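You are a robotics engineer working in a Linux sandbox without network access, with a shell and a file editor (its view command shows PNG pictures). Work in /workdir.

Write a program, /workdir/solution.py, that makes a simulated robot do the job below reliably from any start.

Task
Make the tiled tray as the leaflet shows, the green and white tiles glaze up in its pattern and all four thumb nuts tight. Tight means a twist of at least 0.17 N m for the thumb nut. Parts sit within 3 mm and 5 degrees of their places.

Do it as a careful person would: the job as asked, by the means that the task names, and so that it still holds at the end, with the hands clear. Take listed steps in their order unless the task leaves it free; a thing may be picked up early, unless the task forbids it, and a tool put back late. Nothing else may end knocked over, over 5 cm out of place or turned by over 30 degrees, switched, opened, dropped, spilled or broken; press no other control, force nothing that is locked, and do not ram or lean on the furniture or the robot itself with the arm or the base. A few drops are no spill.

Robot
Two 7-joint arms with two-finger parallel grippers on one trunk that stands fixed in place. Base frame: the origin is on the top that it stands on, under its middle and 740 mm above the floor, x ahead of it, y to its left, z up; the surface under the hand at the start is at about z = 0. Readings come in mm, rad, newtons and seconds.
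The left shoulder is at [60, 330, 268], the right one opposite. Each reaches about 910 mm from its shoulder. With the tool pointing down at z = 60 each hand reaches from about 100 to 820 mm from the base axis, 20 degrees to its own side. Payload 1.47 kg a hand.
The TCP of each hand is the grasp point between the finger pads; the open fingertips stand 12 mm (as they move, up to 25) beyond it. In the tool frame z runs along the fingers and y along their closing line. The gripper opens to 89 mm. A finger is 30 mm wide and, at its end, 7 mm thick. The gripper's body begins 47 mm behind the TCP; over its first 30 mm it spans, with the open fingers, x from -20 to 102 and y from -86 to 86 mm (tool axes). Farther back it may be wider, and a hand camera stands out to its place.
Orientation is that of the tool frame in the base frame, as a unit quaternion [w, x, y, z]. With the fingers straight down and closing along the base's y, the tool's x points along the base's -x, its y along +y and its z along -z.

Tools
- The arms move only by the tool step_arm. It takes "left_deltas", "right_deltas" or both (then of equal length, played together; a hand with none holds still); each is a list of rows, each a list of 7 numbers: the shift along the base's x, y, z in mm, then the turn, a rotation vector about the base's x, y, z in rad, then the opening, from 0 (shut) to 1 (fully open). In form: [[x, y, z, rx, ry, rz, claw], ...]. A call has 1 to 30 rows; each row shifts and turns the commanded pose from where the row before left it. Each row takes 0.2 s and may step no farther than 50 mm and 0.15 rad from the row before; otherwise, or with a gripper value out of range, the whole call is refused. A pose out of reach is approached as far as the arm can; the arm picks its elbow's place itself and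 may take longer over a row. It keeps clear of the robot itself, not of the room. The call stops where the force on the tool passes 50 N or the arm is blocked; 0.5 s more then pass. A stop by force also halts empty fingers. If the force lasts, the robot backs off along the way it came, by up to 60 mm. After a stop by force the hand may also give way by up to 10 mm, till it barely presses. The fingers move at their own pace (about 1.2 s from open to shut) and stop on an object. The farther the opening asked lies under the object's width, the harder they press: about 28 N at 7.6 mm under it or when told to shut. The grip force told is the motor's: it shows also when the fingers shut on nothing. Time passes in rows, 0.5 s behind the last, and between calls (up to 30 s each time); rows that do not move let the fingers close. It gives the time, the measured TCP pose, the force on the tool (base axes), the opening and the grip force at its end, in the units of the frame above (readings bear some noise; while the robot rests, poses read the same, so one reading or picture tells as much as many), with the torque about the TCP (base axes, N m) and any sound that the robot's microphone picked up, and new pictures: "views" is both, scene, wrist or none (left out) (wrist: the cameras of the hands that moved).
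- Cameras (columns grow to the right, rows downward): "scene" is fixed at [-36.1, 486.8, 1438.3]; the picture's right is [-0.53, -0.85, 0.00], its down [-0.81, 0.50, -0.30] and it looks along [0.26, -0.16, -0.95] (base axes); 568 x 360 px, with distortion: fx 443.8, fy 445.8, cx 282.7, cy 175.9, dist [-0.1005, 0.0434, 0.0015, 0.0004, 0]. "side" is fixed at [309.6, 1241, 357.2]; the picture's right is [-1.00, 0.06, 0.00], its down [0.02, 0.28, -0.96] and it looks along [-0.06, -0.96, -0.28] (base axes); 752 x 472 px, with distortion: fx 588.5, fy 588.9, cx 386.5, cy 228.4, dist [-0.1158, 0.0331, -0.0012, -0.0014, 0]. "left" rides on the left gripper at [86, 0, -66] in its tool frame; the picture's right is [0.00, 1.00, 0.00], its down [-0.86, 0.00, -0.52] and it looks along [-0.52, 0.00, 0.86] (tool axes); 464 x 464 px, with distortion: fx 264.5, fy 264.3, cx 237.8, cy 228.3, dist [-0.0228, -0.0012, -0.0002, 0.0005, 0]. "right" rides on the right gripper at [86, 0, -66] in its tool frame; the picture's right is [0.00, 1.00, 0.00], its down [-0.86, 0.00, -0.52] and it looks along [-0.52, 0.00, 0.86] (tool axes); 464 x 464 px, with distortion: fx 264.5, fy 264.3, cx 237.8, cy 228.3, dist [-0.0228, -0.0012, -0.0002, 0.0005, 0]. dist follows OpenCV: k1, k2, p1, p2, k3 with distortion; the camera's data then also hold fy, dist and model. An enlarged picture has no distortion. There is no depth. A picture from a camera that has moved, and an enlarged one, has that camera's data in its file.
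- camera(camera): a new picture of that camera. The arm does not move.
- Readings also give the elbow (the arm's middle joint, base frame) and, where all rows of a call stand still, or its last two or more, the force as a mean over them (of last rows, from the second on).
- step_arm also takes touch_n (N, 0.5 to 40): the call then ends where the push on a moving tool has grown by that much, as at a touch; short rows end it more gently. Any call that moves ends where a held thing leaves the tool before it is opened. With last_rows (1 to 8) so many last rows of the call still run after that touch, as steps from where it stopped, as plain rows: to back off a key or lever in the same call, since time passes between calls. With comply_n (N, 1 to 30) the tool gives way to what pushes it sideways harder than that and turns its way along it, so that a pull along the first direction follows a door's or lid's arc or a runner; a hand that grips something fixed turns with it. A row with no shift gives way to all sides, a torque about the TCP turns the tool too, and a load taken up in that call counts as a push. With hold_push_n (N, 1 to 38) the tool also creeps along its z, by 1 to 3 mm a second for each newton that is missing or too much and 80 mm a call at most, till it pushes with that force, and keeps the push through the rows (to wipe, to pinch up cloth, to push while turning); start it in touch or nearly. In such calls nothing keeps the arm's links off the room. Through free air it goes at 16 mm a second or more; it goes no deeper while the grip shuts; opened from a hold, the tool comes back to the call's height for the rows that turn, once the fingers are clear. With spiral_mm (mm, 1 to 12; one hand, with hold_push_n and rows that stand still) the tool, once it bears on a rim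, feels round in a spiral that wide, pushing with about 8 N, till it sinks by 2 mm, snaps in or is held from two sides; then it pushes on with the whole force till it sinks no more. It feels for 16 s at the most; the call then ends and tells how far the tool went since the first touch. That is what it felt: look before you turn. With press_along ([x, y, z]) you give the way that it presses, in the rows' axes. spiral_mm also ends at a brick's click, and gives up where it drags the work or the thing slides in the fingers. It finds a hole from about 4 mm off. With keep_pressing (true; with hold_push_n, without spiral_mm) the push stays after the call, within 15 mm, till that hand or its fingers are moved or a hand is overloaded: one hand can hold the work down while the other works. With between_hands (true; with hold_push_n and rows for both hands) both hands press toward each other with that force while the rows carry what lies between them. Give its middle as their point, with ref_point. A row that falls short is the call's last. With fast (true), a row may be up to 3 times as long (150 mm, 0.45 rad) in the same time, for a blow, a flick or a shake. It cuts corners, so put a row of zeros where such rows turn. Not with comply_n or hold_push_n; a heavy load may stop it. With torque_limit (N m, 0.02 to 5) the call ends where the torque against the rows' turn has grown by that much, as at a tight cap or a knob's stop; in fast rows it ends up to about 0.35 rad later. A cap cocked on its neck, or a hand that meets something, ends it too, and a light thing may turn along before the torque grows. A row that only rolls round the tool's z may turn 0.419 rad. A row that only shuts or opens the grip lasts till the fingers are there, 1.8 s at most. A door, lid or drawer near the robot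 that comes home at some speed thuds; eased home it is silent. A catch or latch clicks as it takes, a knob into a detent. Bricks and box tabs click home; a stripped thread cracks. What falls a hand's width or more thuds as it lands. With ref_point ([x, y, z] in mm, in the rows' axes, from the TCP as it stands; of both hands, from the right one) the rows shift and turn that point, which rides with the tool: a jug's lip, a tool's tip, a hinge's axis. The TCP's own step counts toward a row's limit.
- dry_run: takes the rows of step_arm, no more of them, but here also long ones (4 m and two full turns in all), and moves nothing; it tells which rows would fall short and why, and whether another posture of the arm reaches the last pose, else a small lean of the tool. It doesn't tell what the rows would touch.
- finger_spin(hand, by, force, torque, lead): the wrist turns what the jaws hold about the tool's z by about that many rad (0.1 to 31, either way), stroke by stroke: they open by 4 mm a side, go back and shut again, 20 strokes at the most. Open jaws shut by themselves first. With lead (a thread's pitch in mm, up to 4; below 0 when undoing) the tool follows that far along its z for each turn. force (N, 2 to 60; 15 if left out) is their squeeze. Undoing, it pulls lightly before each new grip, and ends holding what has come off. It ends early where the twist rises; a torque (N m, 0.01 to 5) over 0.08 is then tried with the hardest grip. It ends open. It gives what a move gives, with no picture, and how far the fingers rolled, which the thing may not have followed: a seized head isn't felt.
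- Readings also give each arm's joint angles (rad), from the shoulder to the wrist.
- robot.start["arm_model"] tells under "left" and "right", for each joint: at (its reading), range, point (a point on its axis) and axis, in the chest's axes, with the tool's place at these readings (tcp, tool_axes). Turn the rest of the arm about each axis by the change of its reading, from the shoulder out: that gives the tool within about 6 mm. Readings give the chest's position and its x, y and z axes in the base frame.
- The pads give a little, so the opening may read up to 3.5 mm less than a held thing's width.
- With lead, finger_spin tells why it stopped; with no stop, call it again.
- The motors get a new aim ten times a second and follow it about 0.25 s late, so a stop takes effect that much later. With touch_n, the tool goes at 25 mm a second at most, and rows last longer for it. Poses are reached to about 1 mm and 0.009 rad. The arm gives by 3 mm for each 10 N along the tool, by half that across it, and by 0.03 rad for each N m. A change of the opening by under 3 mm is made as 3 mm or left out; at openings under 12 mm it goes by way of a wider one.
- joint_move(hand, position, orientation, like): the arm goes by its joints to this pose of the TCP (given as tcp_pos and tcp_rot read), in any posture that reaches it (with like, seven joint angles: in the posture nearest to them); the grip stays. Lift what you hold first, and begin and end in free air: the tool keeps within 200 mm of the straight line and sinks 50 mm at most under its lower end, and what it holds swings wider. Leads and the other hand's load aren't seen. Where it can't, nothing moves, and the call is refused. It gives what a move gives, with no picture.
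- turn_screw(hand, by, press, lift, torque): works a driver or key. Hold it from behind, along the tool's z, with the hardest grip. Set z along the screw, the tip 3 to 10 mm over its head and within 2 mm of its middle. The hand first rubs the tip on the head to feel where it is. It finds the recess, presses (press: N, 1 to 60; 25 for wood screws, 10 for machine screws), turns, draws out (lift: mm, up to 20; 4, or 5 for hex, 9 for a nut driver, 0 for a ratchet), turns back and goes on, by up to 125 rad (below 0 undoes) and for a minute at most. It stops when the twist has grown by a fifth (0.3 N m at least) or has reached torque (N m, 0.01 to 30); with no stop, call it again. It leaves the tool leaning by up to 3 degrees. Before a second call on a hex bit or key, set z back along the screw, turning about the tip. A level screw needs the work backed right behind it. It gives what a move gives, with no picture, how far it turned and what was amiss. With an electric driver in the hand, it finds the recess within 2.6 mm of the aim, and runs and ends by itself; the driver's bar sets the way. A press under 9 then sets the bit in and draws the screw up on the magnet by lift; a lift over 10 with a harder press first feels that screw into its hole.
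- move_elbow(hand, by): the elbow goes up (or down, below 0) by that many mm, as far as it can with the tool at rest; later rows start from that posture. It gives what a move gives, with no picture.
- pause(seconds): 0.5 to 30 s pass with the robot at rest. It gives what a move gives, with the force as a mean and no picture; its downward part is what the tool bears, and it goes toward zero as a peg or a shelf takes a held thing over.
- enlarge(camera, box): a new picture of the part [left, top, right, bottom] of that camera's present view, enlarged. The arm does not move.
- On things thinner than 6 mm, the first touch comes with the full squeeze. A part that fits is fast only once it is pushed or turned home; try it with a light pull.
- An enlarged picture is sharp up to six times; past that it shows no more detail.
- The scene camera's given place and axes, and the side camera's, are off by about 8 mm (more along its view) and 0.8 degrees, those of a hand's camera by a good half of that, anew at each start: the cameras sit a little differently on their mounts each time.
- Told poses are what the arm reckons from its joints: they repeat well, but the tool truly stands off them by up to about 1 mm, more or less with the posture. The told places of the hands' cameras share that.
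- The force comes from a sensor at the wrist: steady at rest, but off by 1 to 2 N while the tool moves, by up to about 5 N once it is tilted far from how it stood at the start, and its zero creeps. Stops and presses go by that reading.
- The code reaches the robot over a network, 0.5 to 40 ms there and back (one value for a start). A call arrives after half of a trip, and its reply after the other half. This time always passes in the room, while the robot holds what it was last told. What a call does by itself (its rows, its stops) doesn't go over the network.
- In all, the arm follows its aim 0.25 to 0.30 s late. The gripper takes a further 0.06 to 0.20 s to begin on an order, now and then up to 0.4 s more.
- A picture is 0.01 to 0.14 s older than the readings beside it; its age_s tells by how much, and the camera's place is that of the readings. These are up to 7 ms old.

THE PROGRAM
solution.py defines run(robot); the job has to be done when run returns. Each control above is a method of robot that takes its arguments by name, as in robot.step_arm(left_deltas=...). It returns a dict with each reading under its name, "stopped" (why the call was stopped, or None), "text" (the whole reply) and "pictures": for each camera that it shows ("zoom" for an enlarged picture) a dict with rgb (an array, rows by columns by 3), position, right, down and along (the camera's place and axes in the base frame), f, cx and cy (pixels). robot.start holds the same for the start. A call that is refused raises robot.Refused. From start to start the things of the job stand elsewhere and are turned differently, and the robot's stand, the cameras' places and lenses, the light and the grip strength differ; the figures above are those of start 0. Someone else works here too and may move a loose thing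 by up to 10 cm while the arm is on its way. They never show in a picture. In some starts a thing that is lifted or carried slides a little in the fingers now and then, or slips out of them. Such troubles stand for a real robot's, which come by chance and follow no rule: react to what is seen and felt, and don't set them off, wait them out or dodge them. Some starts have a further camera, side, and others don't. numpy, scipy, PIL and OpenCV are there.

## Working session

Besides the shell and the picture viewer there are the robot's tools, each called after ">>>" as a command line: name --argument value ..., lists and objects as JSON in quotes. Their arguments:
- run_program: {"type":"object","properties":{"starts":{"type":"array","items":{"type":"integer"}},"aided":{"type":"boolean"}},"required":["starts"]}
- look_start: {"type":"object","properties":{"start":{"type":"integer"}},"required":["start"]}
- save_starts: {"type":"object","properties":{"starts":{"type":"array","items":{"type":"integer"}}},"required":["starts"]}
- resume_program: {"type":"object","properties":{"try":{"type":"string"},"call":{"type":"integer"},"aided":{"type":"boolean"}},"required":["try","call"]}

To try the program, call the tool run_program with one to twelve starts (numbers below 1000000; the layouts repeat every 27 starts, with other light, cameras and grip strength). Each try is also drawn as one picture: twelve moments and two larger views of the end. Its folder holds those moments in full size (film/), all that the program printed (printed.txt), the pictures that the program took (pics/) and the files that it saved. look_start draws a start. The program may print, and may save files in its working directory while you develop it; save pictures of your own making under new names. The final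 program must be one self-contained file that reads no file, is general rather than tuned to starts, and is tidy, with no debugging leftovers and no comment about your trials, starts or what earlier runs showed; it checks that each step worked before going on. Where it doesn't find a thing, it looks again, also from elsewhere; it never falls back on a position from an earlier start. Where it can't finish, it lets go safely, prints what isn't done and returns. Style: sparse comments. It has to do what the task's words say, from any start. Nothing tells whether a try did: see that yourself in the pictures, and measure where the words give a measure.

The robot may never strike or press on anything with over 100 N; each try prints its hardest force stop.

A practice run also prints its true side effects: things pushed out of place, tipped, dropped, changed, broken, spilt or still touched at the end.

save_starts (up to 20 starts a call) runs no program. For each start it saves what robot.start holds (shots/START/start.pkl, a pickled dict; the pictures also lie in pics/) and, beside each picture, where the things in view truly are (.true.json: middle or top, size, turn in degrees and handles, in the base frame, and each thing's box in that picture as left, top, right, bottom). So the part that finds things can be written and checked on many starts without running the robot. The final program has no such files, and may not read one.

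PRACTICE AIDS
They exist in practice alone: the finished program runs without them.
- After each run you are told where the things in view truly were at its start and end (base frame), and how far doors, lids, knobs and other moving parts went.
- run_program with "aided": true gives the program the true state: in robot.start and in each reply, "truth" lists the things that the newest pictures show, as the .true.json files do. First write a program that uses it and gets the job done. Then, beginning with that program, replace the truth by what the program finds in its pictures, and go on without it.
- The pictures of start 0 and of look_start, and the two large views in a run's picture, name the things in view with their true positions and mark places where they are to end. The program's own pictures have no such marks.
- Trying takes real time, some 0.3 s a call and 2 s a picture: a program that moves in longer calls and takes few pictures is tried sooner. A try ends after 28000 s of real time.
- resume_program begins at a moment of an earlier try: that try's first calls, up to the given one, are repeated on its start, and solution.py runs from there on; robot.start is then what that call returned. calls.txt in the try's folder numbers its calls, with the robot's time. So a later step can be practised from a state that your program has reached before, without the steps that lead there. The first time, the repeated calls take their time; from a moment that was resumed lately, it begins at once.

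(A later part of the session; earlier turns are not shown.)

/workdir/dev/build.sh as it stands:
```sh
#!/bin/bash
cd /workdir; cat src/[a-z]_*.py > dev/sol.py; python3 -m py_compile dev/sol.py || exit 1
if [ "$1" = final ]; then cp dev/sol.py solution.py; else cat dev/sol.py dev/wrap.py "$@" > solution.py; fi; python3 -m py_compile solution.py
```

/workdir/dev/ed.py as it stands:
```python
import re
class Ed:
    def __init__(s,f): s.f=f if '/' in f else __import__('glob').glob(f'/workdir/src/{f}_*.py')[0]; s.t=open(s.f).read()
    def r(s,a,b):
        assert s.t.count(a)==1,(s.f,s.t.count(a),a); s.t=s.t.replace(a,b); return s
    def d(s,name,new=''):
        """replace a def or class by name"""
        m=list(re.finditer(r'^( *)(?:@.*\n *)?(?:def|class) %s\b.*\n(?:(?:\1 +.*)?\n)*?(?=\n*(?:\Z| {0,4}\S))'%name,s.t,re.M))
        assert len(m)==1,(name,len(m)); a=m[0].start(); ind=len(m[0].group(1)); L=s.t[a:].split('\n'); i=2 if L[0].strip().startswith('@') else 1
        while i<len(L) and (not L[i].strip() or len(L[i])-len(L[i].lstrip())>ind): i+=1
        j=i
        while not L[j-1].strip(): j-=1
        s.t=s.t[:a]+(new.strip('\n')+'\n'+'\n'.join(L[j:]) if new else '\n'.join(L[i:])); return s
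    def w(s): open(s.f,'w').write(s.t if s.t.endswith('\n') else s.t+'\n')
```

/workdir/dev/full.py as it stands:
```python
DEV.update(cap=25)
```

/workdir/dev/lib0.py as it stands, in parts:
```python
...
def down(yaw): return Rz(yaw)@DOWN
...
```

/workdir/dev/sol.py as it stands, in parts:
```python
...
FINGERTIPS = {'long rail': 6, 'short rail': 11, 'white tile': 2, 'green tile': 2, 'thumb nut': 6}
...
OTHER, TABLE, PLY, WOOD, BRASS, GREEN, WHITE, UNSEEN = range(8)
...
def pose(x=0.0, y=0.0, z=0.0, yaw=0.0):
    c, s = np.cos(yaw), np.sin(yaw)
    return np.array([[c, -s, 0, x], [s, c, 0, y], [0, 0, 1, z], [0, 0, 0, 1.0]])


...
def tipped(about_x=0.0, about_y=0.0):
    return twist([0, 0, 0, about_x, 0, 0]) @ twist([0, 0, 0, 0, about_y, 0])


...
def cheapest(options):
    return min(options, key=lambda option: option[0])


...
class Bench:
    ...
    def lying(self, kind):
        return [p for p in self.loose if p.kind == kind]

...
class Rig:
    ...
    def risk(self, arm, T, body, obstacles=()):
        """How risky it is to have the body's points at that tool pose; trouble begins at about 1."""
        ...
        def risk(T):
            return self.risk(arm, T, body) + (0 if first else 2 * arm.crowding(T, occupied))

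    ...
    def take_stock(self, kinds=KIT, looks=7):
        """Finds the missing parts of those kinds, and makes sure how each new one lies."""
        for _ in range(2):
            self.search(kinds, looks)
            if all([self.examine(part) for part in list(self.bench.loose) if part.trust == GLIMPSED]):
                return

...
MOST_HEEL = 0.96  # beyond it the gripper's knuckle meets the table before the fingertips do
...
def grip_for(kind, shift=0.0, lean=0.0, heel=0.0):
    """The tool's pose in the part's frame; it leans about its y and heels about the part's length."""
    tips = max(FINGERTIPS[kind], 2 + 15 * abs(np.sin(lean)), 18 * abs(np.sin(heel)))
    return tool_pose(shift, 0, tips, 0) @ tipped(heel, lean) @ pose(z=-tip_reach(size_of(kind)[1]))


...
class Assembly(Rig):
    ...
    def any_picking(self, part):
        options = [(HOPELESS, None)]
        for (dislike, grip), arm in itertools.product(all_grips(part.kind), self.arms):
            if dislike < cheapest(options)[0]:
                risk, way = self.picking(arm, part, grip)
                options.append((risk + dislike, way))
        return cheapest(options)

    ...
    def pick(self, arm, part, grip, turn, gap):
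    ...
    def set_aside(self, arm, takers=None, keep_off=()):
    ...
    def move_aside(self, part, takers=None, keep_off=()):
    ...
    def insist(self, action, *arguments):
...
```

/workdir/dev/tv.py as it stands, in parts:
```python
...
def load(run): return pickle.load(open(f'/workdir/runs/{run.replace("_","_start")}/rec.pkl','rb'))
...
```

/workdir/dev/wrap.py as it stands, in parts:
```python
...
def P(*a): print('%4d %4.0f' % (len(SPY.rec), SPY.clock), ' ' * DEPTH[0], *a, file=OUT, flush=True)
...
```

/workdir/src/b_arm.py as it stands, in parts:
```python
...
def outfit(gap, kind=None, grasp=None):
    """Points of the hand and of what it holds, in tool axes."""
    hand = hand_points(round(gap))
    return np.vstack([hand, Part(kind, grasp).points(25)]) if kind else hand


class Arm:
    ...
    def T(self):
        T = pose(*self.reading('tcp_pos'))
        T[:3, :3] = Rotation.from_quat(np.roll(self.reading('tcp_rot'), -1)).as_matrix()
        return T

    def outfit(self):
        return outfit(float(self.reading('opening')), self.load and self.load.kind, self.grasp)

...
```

```bash
cd /workdir && cat src/c_bench.py
```

```text
# ---------------------------------------------------------------- what is known of the table

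VOXEL, CELL, HEADROOM = 20, 10, 265
CORNER = np.array([-400, -1100, 30])


class Bench:
    """The parts, the table's top as last seen, and the space that the cameras have seen to be empty."""

    def __init__(self):
        self.voxels = np.mgrid[-400:1201:VOXEL, -1100:1101:VOXEL, 30:311:VOXEL].transpose(1, 2, 3, 0)
        self.cells = np.mgrid[-400:1201:CELL, -1100:1101:CELL, 8:9].transpose(1, 2, 3, 0)[:, :, 0]
        self.empty = np.zeros(self.voxels.shape[:3], bool)
        self.depth = np.zeros(self.voxels.shape[:3])
        self.seen = np.full(self.cells.shape[:2], UNSEEN, np.uint8)
        self.top = np.zeros(self.cells.shape[:2], bool)
        self.unsearched = np.ones(self.cells.shape[:2])
        self.board, self.placed, self.loose, self.rests, self.last_loss = None, {}, [], [], None

    @property
    def tray(self):
        return [self.board, *self.placed.values()] if self.board else []

    @property
    def parts(self):
        return self.tray + self.loose

    @property
    def rails(self):
        return [p for p in self.tray if p.material == WOOD]

    def known(self, kind):
        return [p for p in self.parts if p.kind == kind]

    def lying(self, kind):
        return [p for p in self.loose if p.kind == kind]

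    def chart(self, view):
        """Enters what the view shows of the table's top and of the space over it."""
        labels, slant = view.label_at(self.cells), norm((self.cells - view.eye)[..., :2], axis=-1) / view.eye[2]
        hidden = (wider_than(labels == WHITE, 80) | wider_than(labels != TABLE, 150)) & ~np.isin(labels, (TABLE, PLY))
        np.copyto(self.seen, labels, where=(labels != UNSEEN) & ~hidden & (slant < np.where(self.seen == UNSEEN, 2.2, 1.2)))
        regions, _ = ndimage.label(opened(self.seen == TABLE, 4))
        large = (np.bincount(regions.ravel()) > 80)[regions] & (regions > 0)
        if large.any():
            hull = cv2.convexHull(np.argwhere(large | self.top)[:, ::-1].astype(np.int32))
            self.top = cv2.fillConvexPoly(np.zeros_like(self.seen), hull, 1) > 0

        berth = view.label(view.project(self.voxels), ndimage.distance_transform_edt(self.open_sight(view)))
        self.empty |= berth * norm(self.voxels - view.eye, axis=-1) / view.focal[0] > VOXEL / 2
        empty = (self.empty | (self.voxels[..., 2] > HEADROOM)) & self.top[::2, ::2, None]
        bodies, _ = ndimage.label(~empty, np.ones((3, 3, 3)))
        empty |= ~np.isin(bodies, bodies[..., 0])  # nothing floats
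        self.depth = VOXEL * np.where(empty, 0.25 - ndimage.distance_transform_edt(empty),
                                      ndimage.distance_transform_edt(~empty) - 0.75)

    def open_sight(self, view):
        """The pixels that show the table or a known part; from the fixed camera, only an arm can hide such a part."""
        fixed = view.tool is None
        covered = view.covered(self.parts, 20 if fixed else 8) > 0
        clear = ~opened(~opened(view.labels == TABLE, 5) & ~covered, 11) & (view.labels != UNSEEN)
        pale = opened(np.isin(view.labels, (WHITE, OTHER)), 3)
        return clear if fixed else clear & ~ndimage.binary_propagation(opened(pale & ~covered, 17), mask=pale)

    def hazard(self, points):
        """How deep the points lie in space that isn't known to be empty; below zero if they stay out."""
        return ndimage.map_coordinates(self.depth, ((points - CORNER) / VOXEL).T, order=1, mode='nearest').T

    def room(self, keep_off):
        """For each cell, how far the table is bare round it."""
        bare = (self.seen == TABLE) & self.top
        for part in [*self.parts, *self.rests, *keep_off]:
            bare[bare] = part.distance(self.cells[bare]) > (35 if part.kind == 'board' else 5)
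        return CELL * ndimage.distance_transform_edt(bare)

    @staticmethod
    def read(chart, points):
        return ndimage.map_coordinates(chart, ((points - CORNER)[:, :2] / CELL).T, order=1)

    def level(self, part):
        """A tile's slope is hard to see, but it can't have one if its middle is down on what lies under it."""
        floors = [p.T[2, 3] + p.size[2] for p in self.parts if p.distance(np.r_[part.centre[:2], p.centre[2]]) < 0]
        floors += [REST_TOP for rest in self.rests if rest.distance(part.centre) < 10]
        if part.is_tile and tilt_of(part.T) < 0.17 and abs(part.T[2, 3] - max(floors, default=0)) < 2:
            part.T = pose(*part.centre[:2], max(floors, default=0), yaw_of(part.T))

    def settle(self, part):
        """Sets a level part down on the table, on a rest or on the part that it lies on."""
        footprint = part.points(12) * [1, 1, 0]
        below = [p for p in self.parts if p is not part and p.distance(footprint + [0, 0, p.centre[2]]).min() < 0]
        levels = [0] + ([p.T[2, 3] + p.size[2] for p in below] or [REST_TOP * part.is_tile])
        height = max(part.T[2, 3] + 1.5 * part.is_tile, 0)
        level = min(levels, key=lambda z: abs(z - height))
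        if abs(level - height) < 4 + 2 * part.is_tile and tilt_of(part.T) * part.size[0] < 7.5:
            part.T = pose(*part.T[:2, 3], level, yaw_of(part.T))

    def refit(self, view, part):
        """Measures a loose part anew, or drops it if it is gone; True if the view shows it about where it was."""
        others = [p for p in self.parts if p is not part]
        trial, colour = Part(part.kind, part.T), colour_match(view, part, others)[0]
        result = fit_lying(view, trial, others)
        fitted = result.support > 0.7 and result.spread < 2 and colour_match(view, trial, others)[0] > 0.7
        if fitted and part.toppled is None:
            part.T = trial.T
        if not fitted and result.share > 0.5 and colour < 0.35:
            self.loose.remove(part)
        return fitted or (part.trust == EXAMINED and colour > 0.6)

    def refresh(self, view, wanted=None):
        """Brings the loose parts up to date; gives those that the view has shown clearly."""
        far = [p for p in self.loose if p is not wanted
               and (view.label_at(p.centre) == UNSEEN or norm((p.centre - view.eye)[:2]) > 1.1 * view.eye[2])]
        sure = [p for p in list(self.loose) if p not in far and self.refit(view, p)]
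        for part in discover(view, self.tray + sure + far):
            part.trust = max([GLIMPSED] + [min(p.trust, SURVEYED) for p in self.lying(part.kind)
                                           if norm(p.centre - part.centre) < 4])
            self.loose = [p for p in self.loose if p in sure or p.distance(part.points(10)).min() > 0] + [part]
            sure.append(part)
        return sure

    def rummage(self, views, kind, near, radius, decoys=()):
        """A rough guess at a fallen part round that point, from colour that no known part accounts for."""
        material, size, images = MATERIAL[kind], size_of(kind), []
        worth = np.full(UNSEEN + 1, -1.0)
        worth[[WOOD, PLY, BRASS]] = {BRASS: (0.2, 0, 1), WOOD: (1, -0.5, 1)}.get(material, -1)
        worth[[material, UNSEEN]] = 1, 0
        for view in views:
            known = view.covered([p for p in [*self.parts, *decoys] if p.material == material], 2)
            images.append(np.minimum(worth[view.labels], 1 - 0.9 * known))
        matches, yaws = [], np.arange(0, PI, PI if material == BRASS else 14 / size[0])
        for z in (8, 18, 28, 38, 48) if len(views) > 1 else (18,):
            grid = plane(near, radius, 3, z)
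            image = np.mean([view.label(view.project(grid), image) for view, image in zip(views, images)], 0)
            inside = np.where(self.hazard(plane(near, radius, 3, 90)) < 10, image, -1)
            matches.append(match(grid, inside, -1.5 * (image - 0.2).clip(0), kind, yaws, 16))
        score, T = best(matches)
        return score, Part(kind, T @ pose(z=-0.6 * size[2]))

    def clutter_round(self, views, part):
        """Points of the tile rests near the part."""
        grid = plane(part.centre, int(part.size[0] / 2 + 40), 4, REST_TOP - 1)
        labels = np.array([view.label(view.project(grid), np.where(view.covered(self.parts, 3), UNSEEN, view.labels))
                           for view in views])
        return grid[np.isin(labels, (WOOD, PLY)).any(0) & (labels != TABLE).all(0)]

    def is_heaped(self, part):
        """Whether the part lies on the tray or on another part."""
        return clearance(part.points(8) - [0, 0, 5], [p for p in self.parts if p.centre[2] < part.centre[2] - 3]) < -1.5

    def slideway(self, tile, goal):
        """Poses that take the tile as near to the goal as the parts beside it allow."""
        beside = [p for p in self.parts[1:] if p is not tile and p.T[2, 3] < tile.centre[2] < p.top]
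        fine, path = np.array([1, 1, 0, 0, 0, 0.008]), [tile.T]

        def cost(T):
            return apart(T, goal) + 3 * sum(max(overlap(T, tile.size, p) + 0.7, 0) for p in beside)

        while True:
            onward = difference(path[-1], goal).clip(-3 * fine, 3 * fine)
            moves = itertools.product(*[{0, -small, small, large} for small, large in zip(fine, onward)])
            T = min((advanced(path[-1], move) for move in moves), key=cost)
            if cost(T) > cost(path[-1]) - 0.01:
                return path + [goal] if apart(path[-1], goal) < 2 else path
            path.append(T)

    def confirm(self, view, part):
        """Whether the view shows a part of the tray about where it should be; a tile's place is taken from it."""
        others = [p for p in self.parts if p is not part]
        for reach in (3, 12) if part.is_tile else (3,):
            trial = Part(part.kind, part.T, part.is_tile)
            result = fit([view], [trial], others, flat(0.3), reach)
            if result.support > 0.6 and colour_match(view, trial, others)[0] > 0.6:
                if not part.is_tile:
                    return True
                if result.spread < 1:
                    part.T = pose(*trial.T[:2, 3], BOARD_TOP, yaw_of(trial.T))
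                    return True
        return False

    def forget(self, part):
        """Gives the part up for lost, and marks its surroundings as the place to look for it."""
        self.loose = [p for p in self.loose if p is not part]
        self.placed = {step: p for step, p in self.placed.items() if p is not part}
        distance = norm((self.cells - part.centre)[..., :2], axis=-1)
        self.seen[distance < 60], self.unsearched[distance < 300], self.last_loss = part.material, 1, part.centre

    def track(self, view, play=2, support=0.65, share=0):
        """Measures the tray anew, by its tiles too if a load blocks the view; False if it isn't about where it was."""
        frame = [self.board, *self.rails] + [p for p in self.tray if p.is_tile and view.loads]
        trial = [Part(p.kind, p.T, p.is_tile) for p in frame]
        freedom = play * np.array([1, 1, 0.5, 0.001, 0.001, 0.005])
        result = fit([view], trial, [p for p in self.parts if p not in frame], freedom, play + 1)
        if result.support < support or result.spread > 3 or result.share < share:
            return False
        self.move_tray(pose(*trial[0].T[:2, 3], 0, yaw_of(trial[0].T)))
        return True

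    def find_tray(self, view, near):
        """Matches the tray's rectangle of colour round that point, then fits it to its edges."""
        grid, before = plane(near, 320, 5, BOARD_TOP), self.board.T
        labels = view.label(view.project(grid), np.where(view.covered(view.loads, 2), UNSEEN, view.labels))
        image = np.isin(labels, [WOOD] + [p.material for p in self.tray]).astype(float) - (labels == TABLE)
        _, T = match(grid, image, -0.4 * image, 'board', yaw_of(before) + np.arange(-15, 15) * PI / 30, 20)
        self.move_tray(raised(T, -BOARD_TOP))
        if self.track(view, 20, 0.6, 0.35):
            return True
        self.move_tray(before)
        return False

    def move_tray(self, T):
        motion = T @ inv(self.board.T)
        for part in self.tray:
            part.T = motion @ part.T

    def lead(self, kinds):
        """The most promising place to look for parts of those kinds, and how often it has been searched."""
        open_cells = self.top.copy()
        for part in self.parts if 'board' not in kinds else []:
            open_cells[open_cells] = part.distance(self.cells[open_cells]) > 20
        promise = [ndimage.gaussian_filter((8 * likeness(self.seen, MATERIAL[kind]) ** 2 + 0.3 * (self.seen != TABLE))
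                                           * open_cells, np.sqrt(size_of(kind)[1]) / 3) for kind in kinds]
        cell = (np.max(promise, 0) * self.unsearched).argmax()
        point, searched = self.cells.reshape(-1, 3)[cell], round(-np.log(self.unsearched.flat[cell]))
        self.unsearched[norm(self.cells - point, axis=-1) < 100] /= np.e
        return point, searched


def opened(mask, width):
    return ndimage.grey_opening(mask, size=(width, width))


def wider_than(mask, width):
    """The regions of a mask of cells that are at least that wide."""
    core = ndimage.distance_transform_edt(mask) > width / 2 / CELL
    return core.any() & (ndimage.distance_transform_edt(~core) < width / 2 / CELL + 2)


def overlap(T, size, part):
    """How deep a rectangle at that pose cuts into the part, seen from above; below zero if they are apart."""
    axes = np.vstack([T[:2, :2].T, part.T[:2, :2].T])
    widths = abs(axes @ T[:2, :2]) @ size[:2] + abs(axes @ part.T[:2, :2]) @ part.size[:2]
    return (widths / 2 - abs(axes @ (T - part.T)[:2, 3])).min()


def clearance(points, parts):
    middle = points.mean(0)
    radius = norm(points - middle, axis=1).max() + 60
    return min([p.distance(points).min() for p in parts if norm(p.centre - middle) < radius + norm(p.size) / 2] + [60])
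```

```bash
cd /workdir && cat src/d_rig.py; sed -n 286,304p src/e_job.py
```

```text
# ---------------------------------------------------------------- moving about and looking

HIGH, SURVEY, CLOSE, LOW = 330, 300, 170, 105
MAST_RADIUS, BASE_RADIUS, EASY_RADIUS, FOREARM_BOW = 42, 65, 420, 110
ALOFT = 250, 580
HOPELESS = 7
SIDES = (-1.8, 0, 1.8)


class Rig:
    """Both arms with their cameras: picks safe poses and ways, and keeps the bench up to date."""

    def __init__(self, robot):
        self.robot, self.bench = robot, Bench()
        self.arms = [Arm(robot, 'left'), Arm(robot, 'right')]
        self.aim, self.failed_aims, self.failed_picks = None, [], []

    def other(self, arm):
        return self.arms[arm is self.arms[0]]

    def risk(self, arm, T, body, obstacles=()):
        """How risky it is to have the body's points at that tool pose; trouble begins at about 1."""
        points, skeleton = apply(T, body), arm.skeleton(T)
        elbow, wrist, flange = skeleton[[4, 9, 14]]
        span, radius = norm(wrist - arm.shoulder), norm((flange - arm.shoulder)[:2])
        bearing, roll = arm.polar(T)[[1, 3]]
        forearm, side = unit(wrist - elbow), np.array([-np.sin(bearing), np.cos(bearing), 0])
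        roll = max(abs(roll), abs(np.arctan2(forearm @ T[:3, 1], forearm @ T[:3, 0])))
        bend, leaning_back = np.linalg.det([[forearm, T[:3, 2], side], [arm.shoulder - elbow, side, [0, 0, 1]]])
        flank = side * arm.outward * (FOREARM_BOW + 0.7 * max(leaning_back, 0))  # such an elbow drifts sideways
        posts = np.array([[0, 0], self.other(arm).shoulder[:2], arm.shoulder[:2]])
        to_posts = cdist(points[:, :2], posts) - [MAST_RADIUS, BASE_RADIUS, BASE_RADIUS]
        to_posts[:, 1] -= np.interp(points[:, 2], [130, 220], [0, 60])
        hazard = self.bench.hazard(points).max()
        to_mast, to_other = cdist(skeleton[:15, :2], posts[:2]).min(0)
        risk = (ramp(span, 620, 636) + 0.1 * ramp(span, 450, 620) + ramp(radius, 240, 205) + ramp(radius, 206, 196)
                + ramp(roll, 2.4, 2.95) + 0.01 * roll ** 2 + ramp(-arm.outward * bearing, 1.6, 2.0)
                + 1.5 * tilt_of(T) * ramp(bend, 0.45, 0.1)
                + ramp(to_posts.min(), 32, 10) + ramp(to_mast, 135, 90) + ramp(to_other, 210, 160)
                + 1.5 * np.log1p(ramp(hazard, -28, 3) + 3 * ramp(hazard, -10, 5))
                + 0.5 * ramp(self.bench.hazard(skeleton[4:8] + flank).max(), -110, 130) + ramp(wrist[2], 135, 85))
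        if obstacles:
            hand = points[:len(hand_points(0))] + [0, 0, 3]
            risk += ramp(clearance(hand, obstacles), 5, 1.5) + ramp(hand[:, 2].min(), 3, -1)
        for failed_arm, aim in self.failed_aims:
            if failed_arm is arm:
                risk += 0.5 * np.exp(-norm(difference(aim, T) / [40, 40, 200, 0.5, 0.5, 0.5]) ** 2)
        return risk

    def effort(self, arm, T):
        return 0.0003 * norm(T[:3, 3] - arm.T[:3, 3]) + 0.03 * abs(arm.polar(T)[3] - arm.present_polar()[3])

    def lifted(self, arm, T):
        """The pose, raised so that the fingers and their load, which may droop, pass over all parts."""
        skyline, points = max([STUD_TOP] + [p.top for p in self.bench.parts]), arm.outfit()
        lowest = (apply(T, points)[:, 2] - 0.05 * norm(points, axis=1)).min()
        return raised(T, max(skyline + 19 - lowest, 0))

    def route(self, arm, target, first):
        """Poses on a way round the shoulder to the target, by a detour if that is safer."""
        start, end, body = arm.present_polar(), arm.polar(target), arm.outfit()
        occupied = self.other(arm).sweep([self.other(arm).T])

        def risk(T):
            return self.risk(arm, T, body) + (0 if first else 2 * arm.crowding(T, occupied))

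        def through(*corners, step=60, turn=0.3):
            poses = []
            for a, b in zip(corners, corners[1:]):
                d = b - a
                length, angle = norm([d[0], max(a[0], b[0]) * d[1], d[2]]), abs(d[1] + d[3]) + norm(d[4:])
                poses += [arm.from_polar(*p) for p in np.linspace(a, b, int(max(length / step, angle / turn)) + 2)[1:]]
            return poses

        def rating(*corners):
            risks = [risk(T) for T in through(*corners)]
            return max(max(risks) - unavoidable, 0) + 0.03 * sum(risks) + 0.004 * len(risks), corners

        unavoidable = max(risk(arm.T), risk(target))
        ways = [rating(start, end)]
        if ways[0][0] > 0.3 + 0.1 * unavoidable:
            middle = (start + end) / 2
            for radius, bearings, z, roll in itertools.product(
                    (250, 320, 390, 460, 530, 610), ([start[1]], [middle[1]], [end[1]], [start[1], end[1]]),
                    (middle[2], max(start[2], end[2], 200)), (start[3], middle[3], end[3])):
                ways.append(rating(start, *[np.r_[radius, bearing, z, roll, middle[4:]] for bearing in bearings], end))
            for z in (200, HIGH):
                ways.append(rating(start, *[np.r_[p[:2], max(z, p[2]), p[3:]] for p in (start, end)], end))
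        return through(*cheapest(ways)[1], step=32 if arm.load else 46, turn=0.14)

    def rise(self, arm):
        """Lifts the hand clear of the parts."""
        for _ in range(4):
            with suppress(Blocked):
                target = self.lifted(arm, arm.T)
                if target[2, 3] > arm.T[2, 3] + 2:
                    arm.line(target, 16)
                return
            self.edge_away(arm)
        raise Blocked(f'the {arm.name} hand could not be lifted')

    def edge_away(self, arm):
        """Frees a blocked arm by a short move; safe ones that lead toward the open table are tried first."""
        ahead, body = arm.from_polar(EASY_RADIUS, -0.5 * arm.outward, CLOSE, 0), arm.outfit()
        aims = [pose(*32 * direction[:2], 6) @ arm.T for direction in RING[::4]] + [arm.T @ pose(z=-32)]
        aims.sort(key=lambda T: self.risk(arm, T, body, self.bench.parts) + 0.003 * norm((T - ahead)[:3, 3])
                  + ramp(clearance(apply(T, body), self.bench.parts), 3, -3))
        for T in aims[:7]:
            with suppress(Blocked):
                if arm.line(T, 8, touch_n=6):
                    return

    def parks(self, arm):
        """Where the arm could wait, aside or aloft: how much each place is disliked, and its polar pose."""
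        start, body = arm.present_polar(), arm.outfit()
        stands = [(radius, start[2] if arm.load else HIGH) for radius in (250, 340, 460)] + [ALOFT] * (not arm.load)
        for (radius, z), bearing, roll in itertools.product(stands, np.arange(-0.6, 1.9, 0.3), (-1.3, 0, 1.3)):
            park = np.r_[radius, arm.outward * bearing, z, roll, start[4:] * bool(arm.load)]
            risk = self.risk(arm, arm.from_polar(*park), body)
            yield risk + risk ** 2 + 0.001 * z - 0.03 * bearing + 0.05 * abs(roll - start[3]), park

    def make_way(self, arm, poses):
        """Parks the other arm if it is near those poses of this one, without taking it past this one."""
        other, needed, occupied = self.other(arm), arm.sweep(poses[::-3]), arm.sweep([arm.T])
        crowding = other.crowding(other.T, needed)
        if crowding < 0.15:
            return
        options = [(np.inf, None)]
        for dislike, park in sorted(self.parks(other), key=lambda option: option[0]):
            if dislike < cheapest(options)[0]:
                way = [other.from_polar(*polar) for polar in np.linspace(other.present_polar(), park, 6)]
                passing = [other.crowding(T, occupied) for T in way]
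                options.append((dislike + 2 * (other.crowding(way[-1], needed) + max(passing) - passing[0]), way[-1]))
        _, park = cheapest(options)
        if other.crowding(park, needed) < crowding - 0.1:
            self.travel(other, park, first=False)

    def tidy_posture(self, arm, allowed):
        """Stands an empty hand upright, and unwinds the arm, if either is far from its usual posture."""
        high = tool_pose(*arm.T[:2, 3], max(arm.T[2, 3], CLOSE), yaw_of(arm.T))
        if (arm.winding() > allowed or tilt_of(arm.T) > 0.5) and not arm.load and self.risk(arm, high, arm.outfit()) < 0.6:
            self.aim = arm, high
            self.traverse(arm, between(arm.T, high, 25, 0.14))
            if arm.winding() > 0.5:
                arm.unwind()
        arm.raise_elbow()

    def traverse(self, arm, poses, gap=None):
        """Follows the poses through free air, and backs out if the arm is blocked."""
        start = arm.T
        try:
            arm.follow(poses, [arm.gap if gap is None else gap] * len(poses))
        except Blocked:
            reached = np.argmin([apart(T, arm.T) for T in poses])
            arm.line(poses[reached - 4] if reached >= 4 else start)
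            if not reached:
                self.edge_away(arm)
            raise

    def travel(self, arm, target, gap=None, first=True):
        """Goes to the target, or over it if it is low; the arm that comes first has the right of way."""
        self.rise(arm)
        self.tidy_posture(arm, 1.2)
        poses = self.route(arm, self.lifted(arm, target), first)
        if first:
            self.make_way(arm, poses)
        self.aim = arm, target
        self.traverse(arm, poses, gap)
        if target[2, 3] >= CLOSE:
            self.tidy_posture(arm, 0.5)

    def viewpoint(self, point, height, arms, roll):
        """Cost, arm and pose for a picture of that point: from that height if it is safe, with about that roll."""
        options = [(2 * HOPELESS, arms[0], arms[0].T)]
        stands = [(0, height, 0.45), (0.3, height, 0.65), (1.3, height, 0.85),
                  (2.5, SURVEY, 0.45), (2.8, SURVEY, 0.65), (3, SURVEY, 0.85), (3.3, SURVEY, 1.3)]
        for (dislike, z, slant), arm, yaw in itertools.product(stands, arms, np.arange(16) * PI / 8):
            if dislike < cheapest(options)[0]:
                T = tool_pose(*point[:2], z, yaw + yaw_of(arm.T)) @ pose(x=slant * (z + 66) - 86)
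                unwanted = self.effort(arm, T) if roll is None else 0.3 * (arm.polar(T)[3] - roll) ** 2
                risk = self.risk(arm, T, outfit(FULL_GAP)) + arm.crowding(T, arm.taboo)
                options.append((risk + 0.6 * risk ** 2 + dislike + unwanted, arm, T))
        return cheapest(options)

    def strain(self, arm, point, height):
        """How hard it is for the arm to look at the point from three sides."""
        return 0.3 * (arm is not self.aim[0]) + sum(self.viewpoint(point, height, [arm], roll)[0] for roll in SIDES)

    def look_at(self, point, height, arms=None, roll=None):
        _, arm, T = self.viewpoint(point, height, arms or [arm for arm in self.arms if not arm.load], roll)
        self.travel(arm, T, None if arm.load else FULL_GAP)
        return arm.look()

    def study(self, view, wanted=None):
        sure = self.bench.refresh(view, wanted)
        self.bench.chart(view)
        return sure

    def glance(self):
        self.bench.chart(View(self.robot.camera(camera='scene')['pictures']['scene']))
        for arm in self.arms:
            parks = [(dislike, arm.from_polar(*park)) for dislike, park in self.parks(arm)]
            _, refuge = cheapest((dislike - 0.004 * norm(T[:3, 3] - [EASY_RADIUS, 0, 0]), T) for dislike, T in parks)
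            self.other(arm).taboo = arm.skeleton(refuge)[10:]

    def find_board(self):
        bench = self.bench
        bench.board = bench.board or Part('board', pose())
        for roll in (None, 0, 1.5, -1.5, None, 0):
            point, _ = bench.lead(['board'])
            view = self.look_at(point, SURVEY, roll=roll)
            if bench.find_tray(view, point):
                return
            bench.chart(view)
            self.glance()
        raise Mishap('the board was not found')

    def relocate_tray(self):
        for roll in (None, 1.5, -1.5):
            near = self.bench.board.centre
            if self.bench.find_tray(self.look_at(near, SURVEY, roll=roll), near):
                return
        self.glance()
        self.find_board()

    def calibrate(self, arm, play):
        board, views = Part('board', self.bench.board.T), []
        side = np.copysign(1, arm.present_polar()[3])
        for height, roll in ((SURVEY, 1.9), (SURVEY, 0), (SURVEY, -1.9), (LOW, -1.4), (LOW, 1.4)):
            views.append(self.look_at(board.centre, height, [arm], side * roll))
            self.bench.chart(views[-1])
        error, support = fit_mount(views, board, play)
        if support < 0.55:
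            raise Mishap(f'the {arm.name} camera could not be calibrated')
        arm.error, arm.calibrated = error, True
        self.bench.move_tray(board.T)
        for view in views:
            self.study(view)

    def examine(self, guess):
        """Looks from three sides at what may be a fallen part, and enters it as it truly lies; False if it is none."""
        bench, height = self.bench, guess.centre[2] + 95 + guess.size[0] / 4
        arm = min(self.arms, key=lambda arm: self.strain(arm, guess.centre, height))
        views = [self.look_at(guess.centre, height, [arm], roll) for roll in SIDES]
        bench.loose = [p for p in bench.loose if p is not guess]
        _, guess = bench.rummage(views, guess.kind, guess.centre, int(guess.size[0] / 2 + 50))
        agreement, part = recognise(views, guess, bench.parts)
        if agreement < 0.68 or clearance(part.centre[None], bench.tray + bench.lying(part.kind)) < part.size[2] / 2 - 4:
            return False
        bench.level(part)
        stand_in(part)
        if part.toppled is None:
            bench.settle(part)
        bench.loose.append(part)
        part.trust, part.clutter = EXAMINED, bench.clutter_round(views, part)
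        return True

    def missing(self, kinds):
        return [kind for kind in kinds if len(self.bench.known(kind)) < KIT[kind]]

    def search(self, kinds, looks):
        """Looks around till all parts of those kinds are known."""
        bench, decoys = self.bench, []
        for look in range(looks):
            if not self.missing(kinds):
                return
            at_loss = bench.last_loss is not None and look % 3 == 0
            point, searched = (bench.last_loss, look // 3) if at_loss else bench.lead(self.missing(kinds))
            view = self.look_at(point, (SURVEY, CLOSE)[searched % 2], roll=(None, 1.7, -1.7, 0, None)[searched % 5])
            self.study(view)
            for kind in self.missing(kinds) if searched or bench.last_loss is not None else ():
                over_its_like = at_loss and not look and clearance(point[None] * [1, 1, 0], bench.known(kind)) < 35
                if over_its_like and self.examine(Part(kind, pose(*point[:2], BOARD_TOP))):
                    continue
                score, guess = bench.rummage([view], kind, point, 210, decoys)
                if score > 0.35 and not self.examine(guess):
                    decoys.append(guess)

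    def take_stock(self, kinds=KIT, looks=7):
        """Finds the missing parts of those kinds, and makes sure how each new one lies."""
        for _ in range(2):
            self.search(kinds, looks)
            if all([self.examine(part) for part in list(self.bench.loose) if part.trust == GLIMPSED]):
                return

    def survey(self):
        if not all(arm.calibrated for arm in self.arms):
            self.glance()
            for arm in self.arms:
                arm.line(raised(arm.T, HIGH - arm.T[2, 3]))
                self.bench.chart(arm.look())
            self.find_board()
            handier_first = sorted(self.arms, key=lambda arm: self.strain(arm, self.bench.board.centre, SURVEY))
            for arm, play in zip(handier_first, (30, 0.8)):
                self.glance()
                self.calibrate(arm, play)
        self.glance()
        self.search(KIT, 10)
        for part in self.bench.loose:
            part.trust = max(part.trust, SURVEYED)
        self.bench.rests = [Part(p.kind, p.T) for p in self.bench.loose if p.is_tile]
        return cheapest(options)

    def haul(self, goal):
        bench, (_, arm, rail, T) = self.bench, self.hauling(goal)
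        motion = goal @ inv(bench.board.T)
        self.travel(arm, T, 32)
        self.make_way(arm, [motion @ T])
        arm.sink(raised(T, 14))
        if arm.touch(T, 0, 3) > 2.5 or abs(arm.grip(rail.size[1] - 10) - rail.size[1]) > 4:
            raise Mishap("the fingers missed the tray's rail")
        arm.line(motion @ arm.T, 5, 0.02)
        bench.move_tray(goal)
        arm.shift(*2.5 * unit(rail.centre - bench.board.centre)[:2])
        arm.grip(rail.size[1] + 8)
        self.rise(arm)

    # ------------------------------------------------------------ the steps

    def position_tray(self, step):
```

```bash
cd /workdir && cat > dev/x2.py <<'EOF'
VARS = [(45, 10, 3), (45, 10, 2), (40, 9.5, 3), (50, 11, 3), (35, 9, 3), (55, 12.7, 2)]
CUR = [VARS[0]]
_release = Assembly.release
def release(j, arm, play):
    return _release(j, arm, CUR[0][2] if play == 2 else play)
Assembly.release = release
def _run(robot):
    global MOST_HEEL
    job = Assembly(robot); job.insist(job.survey); b = job.bench; res = []; k = 0
    def trial(kind):
        global MOST_HEEL
        nonlocal k
        job.take_stock([kind], 5)
        ps = b.lying(kind); down = [p for p in ps if p.toppled is not None]
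        if res and res[-1][-1] is None: res[-1][-1] = 'T' if down else 'ok'
        if not down:
            _, way = cheapest(job.any_picking(p) for p in ps); job.pick(*way); arm = way[0]
            h = min((0.96, -0.96), key=lambda h: job.risk(arm, arm.T @ tipped(h), arm.outfit()))
            arm.grasp = inv(grip_for(kind, way[2][0, 3], 0, h)); arm.load.toppled = np.array([0, 0, 1.]); CUR[0] = (55, 0, 3)
            job.set_aside(arm)
        else:
            CUR[0] = h, d, e = VARS[k % len(VARS)]; MOST_HEEL = np.radians(h); k += 1
            p = down[0]; p.T[2, 3] = d - FINGERTIPS[kind]; P('VAR', CUR[0])
            job.move_aside(p); res.append([kind[0], h, e, None])
    try:
        for n in range(60):
            if k >= 18: break
            job.insist(trial, 'short rail' if k < 12 else 'long rail')
    finally: print(' '.join('%s%d/%d:%s' % tuple(r) for r in res))
EOF
dev/build.sh dev/x2.py
```

```text
(no output)
```

>>> run_program --starts '[1,6,12,19]' --aided true

```text
start 1: the program ran to its end; ended at 2351 s after 1358 calls; force stops 0; side effects: none; picture: runs/036_start1/film.png
truly, at the start (base frame, mm): tray board middle [400.0, 311.0, 19.0], turned -78.0 degrees; long rail middle [108.0, -84.0, 10.0], turned -98.0 degrees; short rail middle [182.0, 258.0, 10.0], turned 80.0 degrees; long rail middle [292.0, -40.0, 10.0], turned -72.0 degrees; short rail middle [649.0, -40.0, 10.0], turned -55.0 degrees; white tile middle [411.0, 639.0, 17.0], turned 6.0 degrees; white tile middle [171.0, 697.0, 17.0], turned 18.0 degrees; green tile middle [223.0, 541.0, 17.0], turned 18.0 degrees; green tile middle [197.0, 619.0, 17.0], turned 18.0 degrees; green tile middle [420.0, 557.0, 17.0], turned 6.0 degrees; green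 tile middle [403.0, 721.0, 17.0], turned 6.0 degrees; thumb nut middle [127.0, 188.0, 8.0], turned -170.0 degrees; thumb nut middle [493.0, 46.0, 8.0], turned 147.0 degrees; thumb nut middle [450.0, 63.0, 8.0], turned -84.0 degrees; thumb nut middle [305.0, 128.0, 8.0], turned -109.0 degrees; tile rest middle [197.0, 619.0, 6.0], turned -72.0 degrees
truly, at the end (base frame, mm): tray board middle [400.0, 319.0, 19.0], turned -79.0 degrees; long rail middle [108.0, -84.0, 10.0], turned -98.0 degrees; short rail middle [182.0, 258.0, 10.0], turned 80.0 degrees; long rail middle [311.0, -48.0, 10.0], turned -69.0 degrees; short rail middle [320.0, 503.0, 11.0], turned 10.0 degrees; white tile middle [411.0, 642.0, 17.0], turned 5.0 degrees; white tile middle [180.0, 697.0, 17.0], turned 16.0 degrees; green tile middle [223.0, 541.0, 17.0], turned 18.0 degrees; green tile middle [197.0, 619.0, 17.0], turned 18.0 degrees; green tile middle [419.0, 560.0, 17.0], turned 5.0 degrees; green tile middle [404.0, 723.0, 17.0], turned 5.0 degrees; thumb nut middle [127.0, 188.0, 8.0], turned -170.0 degrees; thumb nut middle [493.0, 46.0, 8.0], turned 147.0 degrees; thumb nut middle [450.0, 63.0, 8.0], turned -84.0 degrees; thumb nut middle [305.0, 128.0, 8.0], turned -109.0 degrees; tile rest middle [411.0, 642.0, 6.0], turned -85.0 degrees
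s45/3:T s45/2:ok s40/3:ok s50/3:T s35/3:ok
sim 2351 real 2108 cpu 217 placed 0 tight 0

start 6: the program ran to its end; ended at 2561 s after 1388 calls; force stops 0; side effects: none; picture: runs/036_start6/film.png
truly, at the start (base frame, mm): tray board middle [317.0, 9.0, 19.0], turned 179.0 degrees; long rail middle [224.0, -337.0, 10.0], turned -91.0 degrees; short rail middle [47.0, -173.0, 10.0], turned 154.0 degrees; long rail middle [296.0, -314.0, 10.0], turned -83.0 degrees; short rail middle [543.0, -378.0, 10.0], turned 132.0 degrees; white tile middle [402.0, 290.0, 17.0], turned -4.0 degrees; white tile middle [252.0, 360.0, 17.0], turned -26.0 degrees; green tile middle [179.0, 213.0, 17.0], turned -26.0 degrees; green tile middle [216.0, 286.0, 17.0], turned -26.0 degrees; green tile middle [396.0, 208.0, 17.0], turned -4.0 degrees; green tile middle [408.0, 371.0, 17.0], turned -4.0 degrees; thumb nut middle [286.0, -153.0, 8.0], turned 83.0 degrees; thumb nut middle [459.0, -191.0, 8.0], turned 171.0 degrees; thumb nut middle [431.0, -293.0, 8.0], turned -87.0 degrees; thumb nut middle [473.0, -80.0, 8.0], turned -72.0 degrees; tile rest middle [402.0, 290.0, 6.0], turned -94.0 degrees
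truly, at the end (base frame, mm): tray board middle [325.0, 14.0, 19.0], turned 177.0 degrees; long rail middle [94.0, 69.0, 10.0], turned -80.0 degrees; short rail middle [47.0, -173.0, 10.0], turned 154.0 degrees; long rail middle [531.0, -219.0, 10.0], turned 3.0 degrees; short rail middle [311.0, -510.0, 9.0], turned 134.0 degrees; white tile middle [402.0, 290.0, 17.0], turned -4.0 degrees; white tile middle [252.0, 360.0, 17.0], turned -26.0 degrees; green tile middle [179.0, 213.0, 17.0], turned -26.0 degrees; green tile middle [216.0, 286.0, 17.0], turned -26.0 degrees; green tile middle [396.0, 208.0, 17.0], turned -4.0 degrees; green tile middle [408.0, 371.0, 17.0], turned -4.0 degrees; thumb nut middle [286.0, -153.0, 8.0], turned 83.0 degrees; thumb nut middle [459.0, -191.0, 8.0], turned 171.0 degrees; thumb nut middle [431.0, -293.0, 8.0], turned -87.0 degrees; thumb nut middle [473.0, -80.0, 8.0], turned -72.0 degrees; tile rest middle [216.0, 286.0, 6.0], turned -116.0 degrees
s45/3:ok s45/2:ok s40/3:ok s50/3:T s35/3:ok s55/2:T s45/3:ok s45/2:ok s40/3:ok s50/3:T s35/3:ok s55/2:ok
sim 2561 real 2323 cpu 230 placed 0 tight 0 59:fingers missed short rail

start 12: the program ran to its end; ended at 2478 s after 1355 calls; force stops 0; side effects: none; picture: runs/036_start12/film.png
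truly, at the start (base frame, mm): tray board middle [321.0, 105.0, 19.0], turned 1.0 degrees; long rail middle [261.0, -187.0, 10.0], turned 101.0 degrees; short rail middle [397.0, -398.0, 10.0], turned -45.0 degrees; long rail middle [510.0, -184.0, 10.0], turned 177.0 degrees; short rail middle [470.0, -8.0, 10.0], turned 89.0 degrees; white tile middle [423.0, 359.0, 17.0], turned 34.0 degrees; white tile middle [169.0, 474.0, 17.0], turned 25.0 degrees; green tile middle [240.0, 326.0, 17.0], turned 25.0 degrees; green tile middle [204.0, 400.0, 17.0], turned 25.0 degrees; green tile middle [469.0, 291.0, 17.0], turned 34.0 degrees; green tile middle [376.0, 427.0, 17.0], turned 34.0 degrees; thumb nut middle [401.0, -243.0, 8.0], turned 4.0 degrees; thumb nut middle [420.0, -60.0, 8.0], turned -147.0 degrees; thumb nut middle [181.0, -182.0, 8.0], turned 164.0 degrees; thumb nut middle [526.0, -340.0, 8.0], turned -153.0 degrees; tile rest middle [423.0, 359.0, 6.0], turned -56.0 degrees
truly, at the end (base frame, mm): tray board middle [338.0, 104.0, 19.0], turned -1.0 degrees; long rail middle [261.0, -187.0, 10.0], turned 101.0 degrees; short rail middle [397.0, -398.0, 10.0], turned -45.0 degrees; long rail middle [515.0, -192.0, 10.0], turned 177.0 degrees; short rail middle [94.0, -83.0, 9.0], turned 98.0 degrees; white tile middle [423.0, 359.0, 17.0], turned 34.0 degrees; white tile middle [169.0, 474.0, 17.0], turned 25.0 degrees; green tile middle [240.0, 326.0, 17.0], turned 25.0 degrees; green tile middle [204.0, 400.0, 17.0], turned 25.0 degrees; green tile middle [469.0, 291.0, 17.0], turned 34.0 degrees; green tile middle [382.0, 420.0, 17.0], turned 32.0 degrees; thumb nut middle [401.0, -243.0, 8.0], turned 4.0 degrees; thumb nut middle [420.0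, -60.0, 8.0], turned -147.0 degrees; thumb nut middle [181.0, -182.0, 8.0], turned 164.0 degrees; thumb nut middle [526.0, -340.0, 8.0], turned -153.0 degrees; cactus middle [645.0, -450.0, 81.0], turned 40.0 degrees
s45/3:T s45/2:ok s40/3:ok s50/3:T s35/3:T s55/2:ok s45/3:T s45/2:ok s40/3:ok s50/3:ok s35/3:ok s55/2:ok
sim 2478 real 2178 cpu 209 placed 0 tight 0

start 19: the program ran to its end; ended at 3002 s after 1514 calls; force stops 0; side effects: none; picture: runs/036_start19/film.png
truly, at the start (base frame, mm): tray board middle [331.0, -12.0, 19.0], turned -89.0 degrees; long rail middle [235.0, -350.0, 10.0], turned -90.0 degrees; short rail middle [477.0, -551.0, 10.0], turned 38.0 degrees; long rail middle [286.0, -426.0, 10.0], turned 90.0 degrees; short rail middle [444.0, -336.0, 10.0], turned -1.0 degrees; white tile middle [419.0, 269.0, 17.0], turned 4.0 degrees; white tile middle [279.0, 351.0, 17.0], turned -31.0 degrees; green tile middle [195.0, 210.0, 17.0], turned -31.0 degrees; green tile middle [237.0, 280.0, 17.0], turned -31.0 degrees; green tile middle [425.0, 187.0, 17.0], turned 4.0 degrees; green tile middle [413.0, 351.0, 17.0], turned 4.0 degrees; thumb nut middle [499.0, -28.0, 8.0], turned -168.0 degrees; thumb nut middle [312.0, -199.0, 8.0], turned 58.0 degrees; thumb nut middle [437.0, -176.0, 8.0], turned 32.0 degrees; thumb nut middle [364.0, -468.0, 8.0], turned -71.0 degrees; leaflet middle [648.0, -43.0, 133.0], turned -86.0 degrees
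truly, at the end (base frame, mm): tray board middle [337.0, -12.0, 19.0], turned -91.0 degrees; long rail middle [177.0, 7.0, 10.0], turned 84.0 degrees; short rail middle [477.0, -552.0, 10.0], turned 38.0 degrees; long rail middle [529.0, -278.0, 10.0], turned 0.0 degrees; short rail middle [344.0, -313.0, 9.0], turned -13.0 degrees; white tile middle [419.0, 269.0, 17.0], turned 4.0 degrees; white tile middle [279.0, 351.0, 17.0], turned -31.0 degrees; green tile middle [195.0, 210.0, 17.0], turned -31.0 degrees; green tile middle [237.0, 280.0, 17.0], turned -31.0 degrees; green tile middle [425.0, 187.0, 17.0], turned 4.0 degrees; green tile middle [413.0, 351.0, 17.0], turned 4.0 degrees; thumb nut middle [499.0, -28.0, 8.0], turned -168.0 degrees; thumb nut middle [312.0, -199.0, 8.0], turned 58.0 degrees; thumb nut middle [437.0, -176.0, 8.0], turned 32.0 degrees; thumb nut middle [364.0, -468.0, 8.0], turned -71.0 degrees; tile rest middle [237.0, 280.0, 6.0], turned -121.0 degrees
s45/3:ok s45/2:T s40/3:ok s35/3:ok s55/2:ok s45/3:T s45/2:T s40/3:ok s50/3:ok s35/3:ok s55/2:ok l45/3:ok l45/2:T l40/3:ok l50/3:ok
sim 3002 real 2702 cpu 299 placed 0 tight 0 192:part slipped out of fingers | 369:part slipped out of fingers | 602:long rail is no longer where it was | 651:right hand met something on its way down | 654:right hand met something on its way down
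```

```bash
cd /workdir && W=190 dev/lg 036_19 575 690 "go \|unwind"
```

```text
579 rummage [view] short rail -> [0.86201257 sr(445.1,-353.6,-4.0|42.2)] 
579 RECOG 0.94 sr(437.9,-347.2,9.7|-138.0 t86.6) None err[-0.3 0.5 0.1]-1.0 TILT90
579 examine -> True clutter 0
579 VAR (55, 12.7, 2)
579 move_aside sr(444.7,-354.5,1.7|42.8)
579 pick R sr(444.7,-354.5,1.7|42.8) (0.0,0.0,36.4|-0.0) 3.14 36.00
585 touch (444.7,-354.5,38.1|-137.2) 0 -> -0.70 F[ 0.1 -0.4 -0.2] dev[-0. 0.8 -5.2] open35.6
587 set_aside R None []
590 touch (356.3,-270.2,29.3|162.5 t55.0) 6 -> 0.39 F[1.2 1. 1.6] dev[ 0.7 -0. -1.7] open20.1
593 examine sr(350.7,-290.0,0.0|162.4)
600 rummage [view] short rail -> [0.8185146 sr(340.7,-306.0,-4.0|164.6)] 
600 RECOG 0.96 sr(347.6,-296.9,8.9|129.3 t89.7) None err[-0.4 0.6 -0. ]-33.7 TILT90
600 examine -> True clutter 0
600 pick R lr(285.3,-425.9,0.0|90.0) (0.0,0.0,31.4|-0.0) 0 36.00
602 forget lr(285.3,-425.9,0.0|90.0)
602 MISHAP the long rail is no longer where it was
602 free_hands
604 track -> True ['1.00/1.00/0.15'] b(336.2,-11.1,0.0|-90.9) err[-0.8 0.9]0.1
606 rummage [view] long rail -> [0.81786335 lr(288.3,-419.9,6.0|90.2)] 
606 examine lr(288.3,-419.9,6.0|90.2)
616 rummage [view] long rail -> [0.9680549 lr(286.3,-424.9,-4.0|90.2)] 
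616 RECOG 0.86 lr(287.3,-425.8,0.7|89.9 t4.0) None err[0.6 0.1 0.7]-0.1
616 examine -> True clutter 1
618 track -> True ['1.00/1.00/0.14'] b(336.4,-11.0,0.0|-91.0) err[-0.6 1. ]0.0
618 pick R lr(286.6,-425.9,0.0|89.9) (0.0,0.0,31.4|-0.0) 3.14 36.00
624 touch (285.8,-424.8,31.4|-90.2) 0 -> 0.00 F[ 0.2 -0.6 -0.3] dev[-0.1 -0.2 3.9] open36.3
626 set_aside R
630 touch (530.0,-310.8,29.3|180.0 t55.0) 6 -> -0.81 F[ 0.1 -1.4 0. ] dev[ 0.2 -0.4 -1.7] open18.2
633 examine lr(530.1,-290.3,0.0|179.9)
640 rummage [view] long rail -> [0.84957534 lr(528.1,-277.3,-4.0|-0.0)] 
640 RECOG 0.93 lr(528.5,-277.1,-0.2|0.2 t0.6) None err[-0.5 1. -0.2]0.2
640 examine -> True clutter 135
640 pick R lr(234.2,-350.0,0.0|90.1) (-11.0,0.0,31.4|-0.0 t25.8) 0 36.00
646 touch (234.8,-360.7,31.4|90.2 t25.8) 0 -> -0.10 F[ 0.2 -1. -0.4] dev[ 0.1 -0. 0.1] open36.0
648 set_aside R
651 MISHAP the right hand met something on its way down
651 free_hands
652 set_aside R
654 MISHAP the right hand met something on its way down
654 free_hands
655 set_aside R
659 touch (390.4,-208.8,29.3|-178.1 t55.0) 6 -> 18.29 F[0.8 0.5 2.3] dev[0. 0.3 2.7] open18.5
664 track -> True ['0.99/1.00/0.14'] b(336.4,-11.9,0.0|-90.9) err[-0.6 0.1]0.1
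664 examine lr(379.7,-229.8,18.5|-178.0)
675 rummage [view] long rail -> [0.93301356 lr(398.7,-249.8,-4.0|10.0)] 
675 RECOG 0.96 lr(400.1,-248.7,0.2|10.1) None err[0.1 0.3 0.2]0.1
675 examine -> True clutter 12
677 track -> True ['1.00/1.00/0.11'] b(336.7,-11.8,0.0|-90.9) err[-0.3 0.2]0.1
677 pick L lr(400.1,-248.7,0.0|10.1) (-39.9,0.0,31.4|-0.0) 0 36.00
687 touch (361.9,-255.4,31.4|10.2) 0 -> -0.60 F[ 1. -0.6 0.2] dev[ 0.1 -0.6 -1.3] open36.0
689 set_aside L
```

```bash
cd /workdir && python3 - <<'EOF'
import sys; sys.path.insert(0,'/workdir/dev')
from ed import Ed
Ed('e').r("MOST_HEEL = 0.96  # beyond it the gripper's knuckle meets the table before the fingertips do","MOST_HEEL = 0.7  # beyond it the lower finger meets the table before a toppled rail does").r("8 if upright or arm.load.is_tile else 2)","8 if upright or arm.load.is_tile else 2 + (arm.load.material == WOOD))").w()
Ed('a').r("pose(z=12.7 - FINGERTIPS[part.kind])","pose(z=9.5 - FINGERTIPS[part.kind])").w()
EOF
dev/build.sh dev/full.py && cp -r src keep/src_037 && df -h /workdir | tail -1; du -sh runs
```

```text
/dev/vda        252G  6.7G   75G   9% /
5.2G	runs
```

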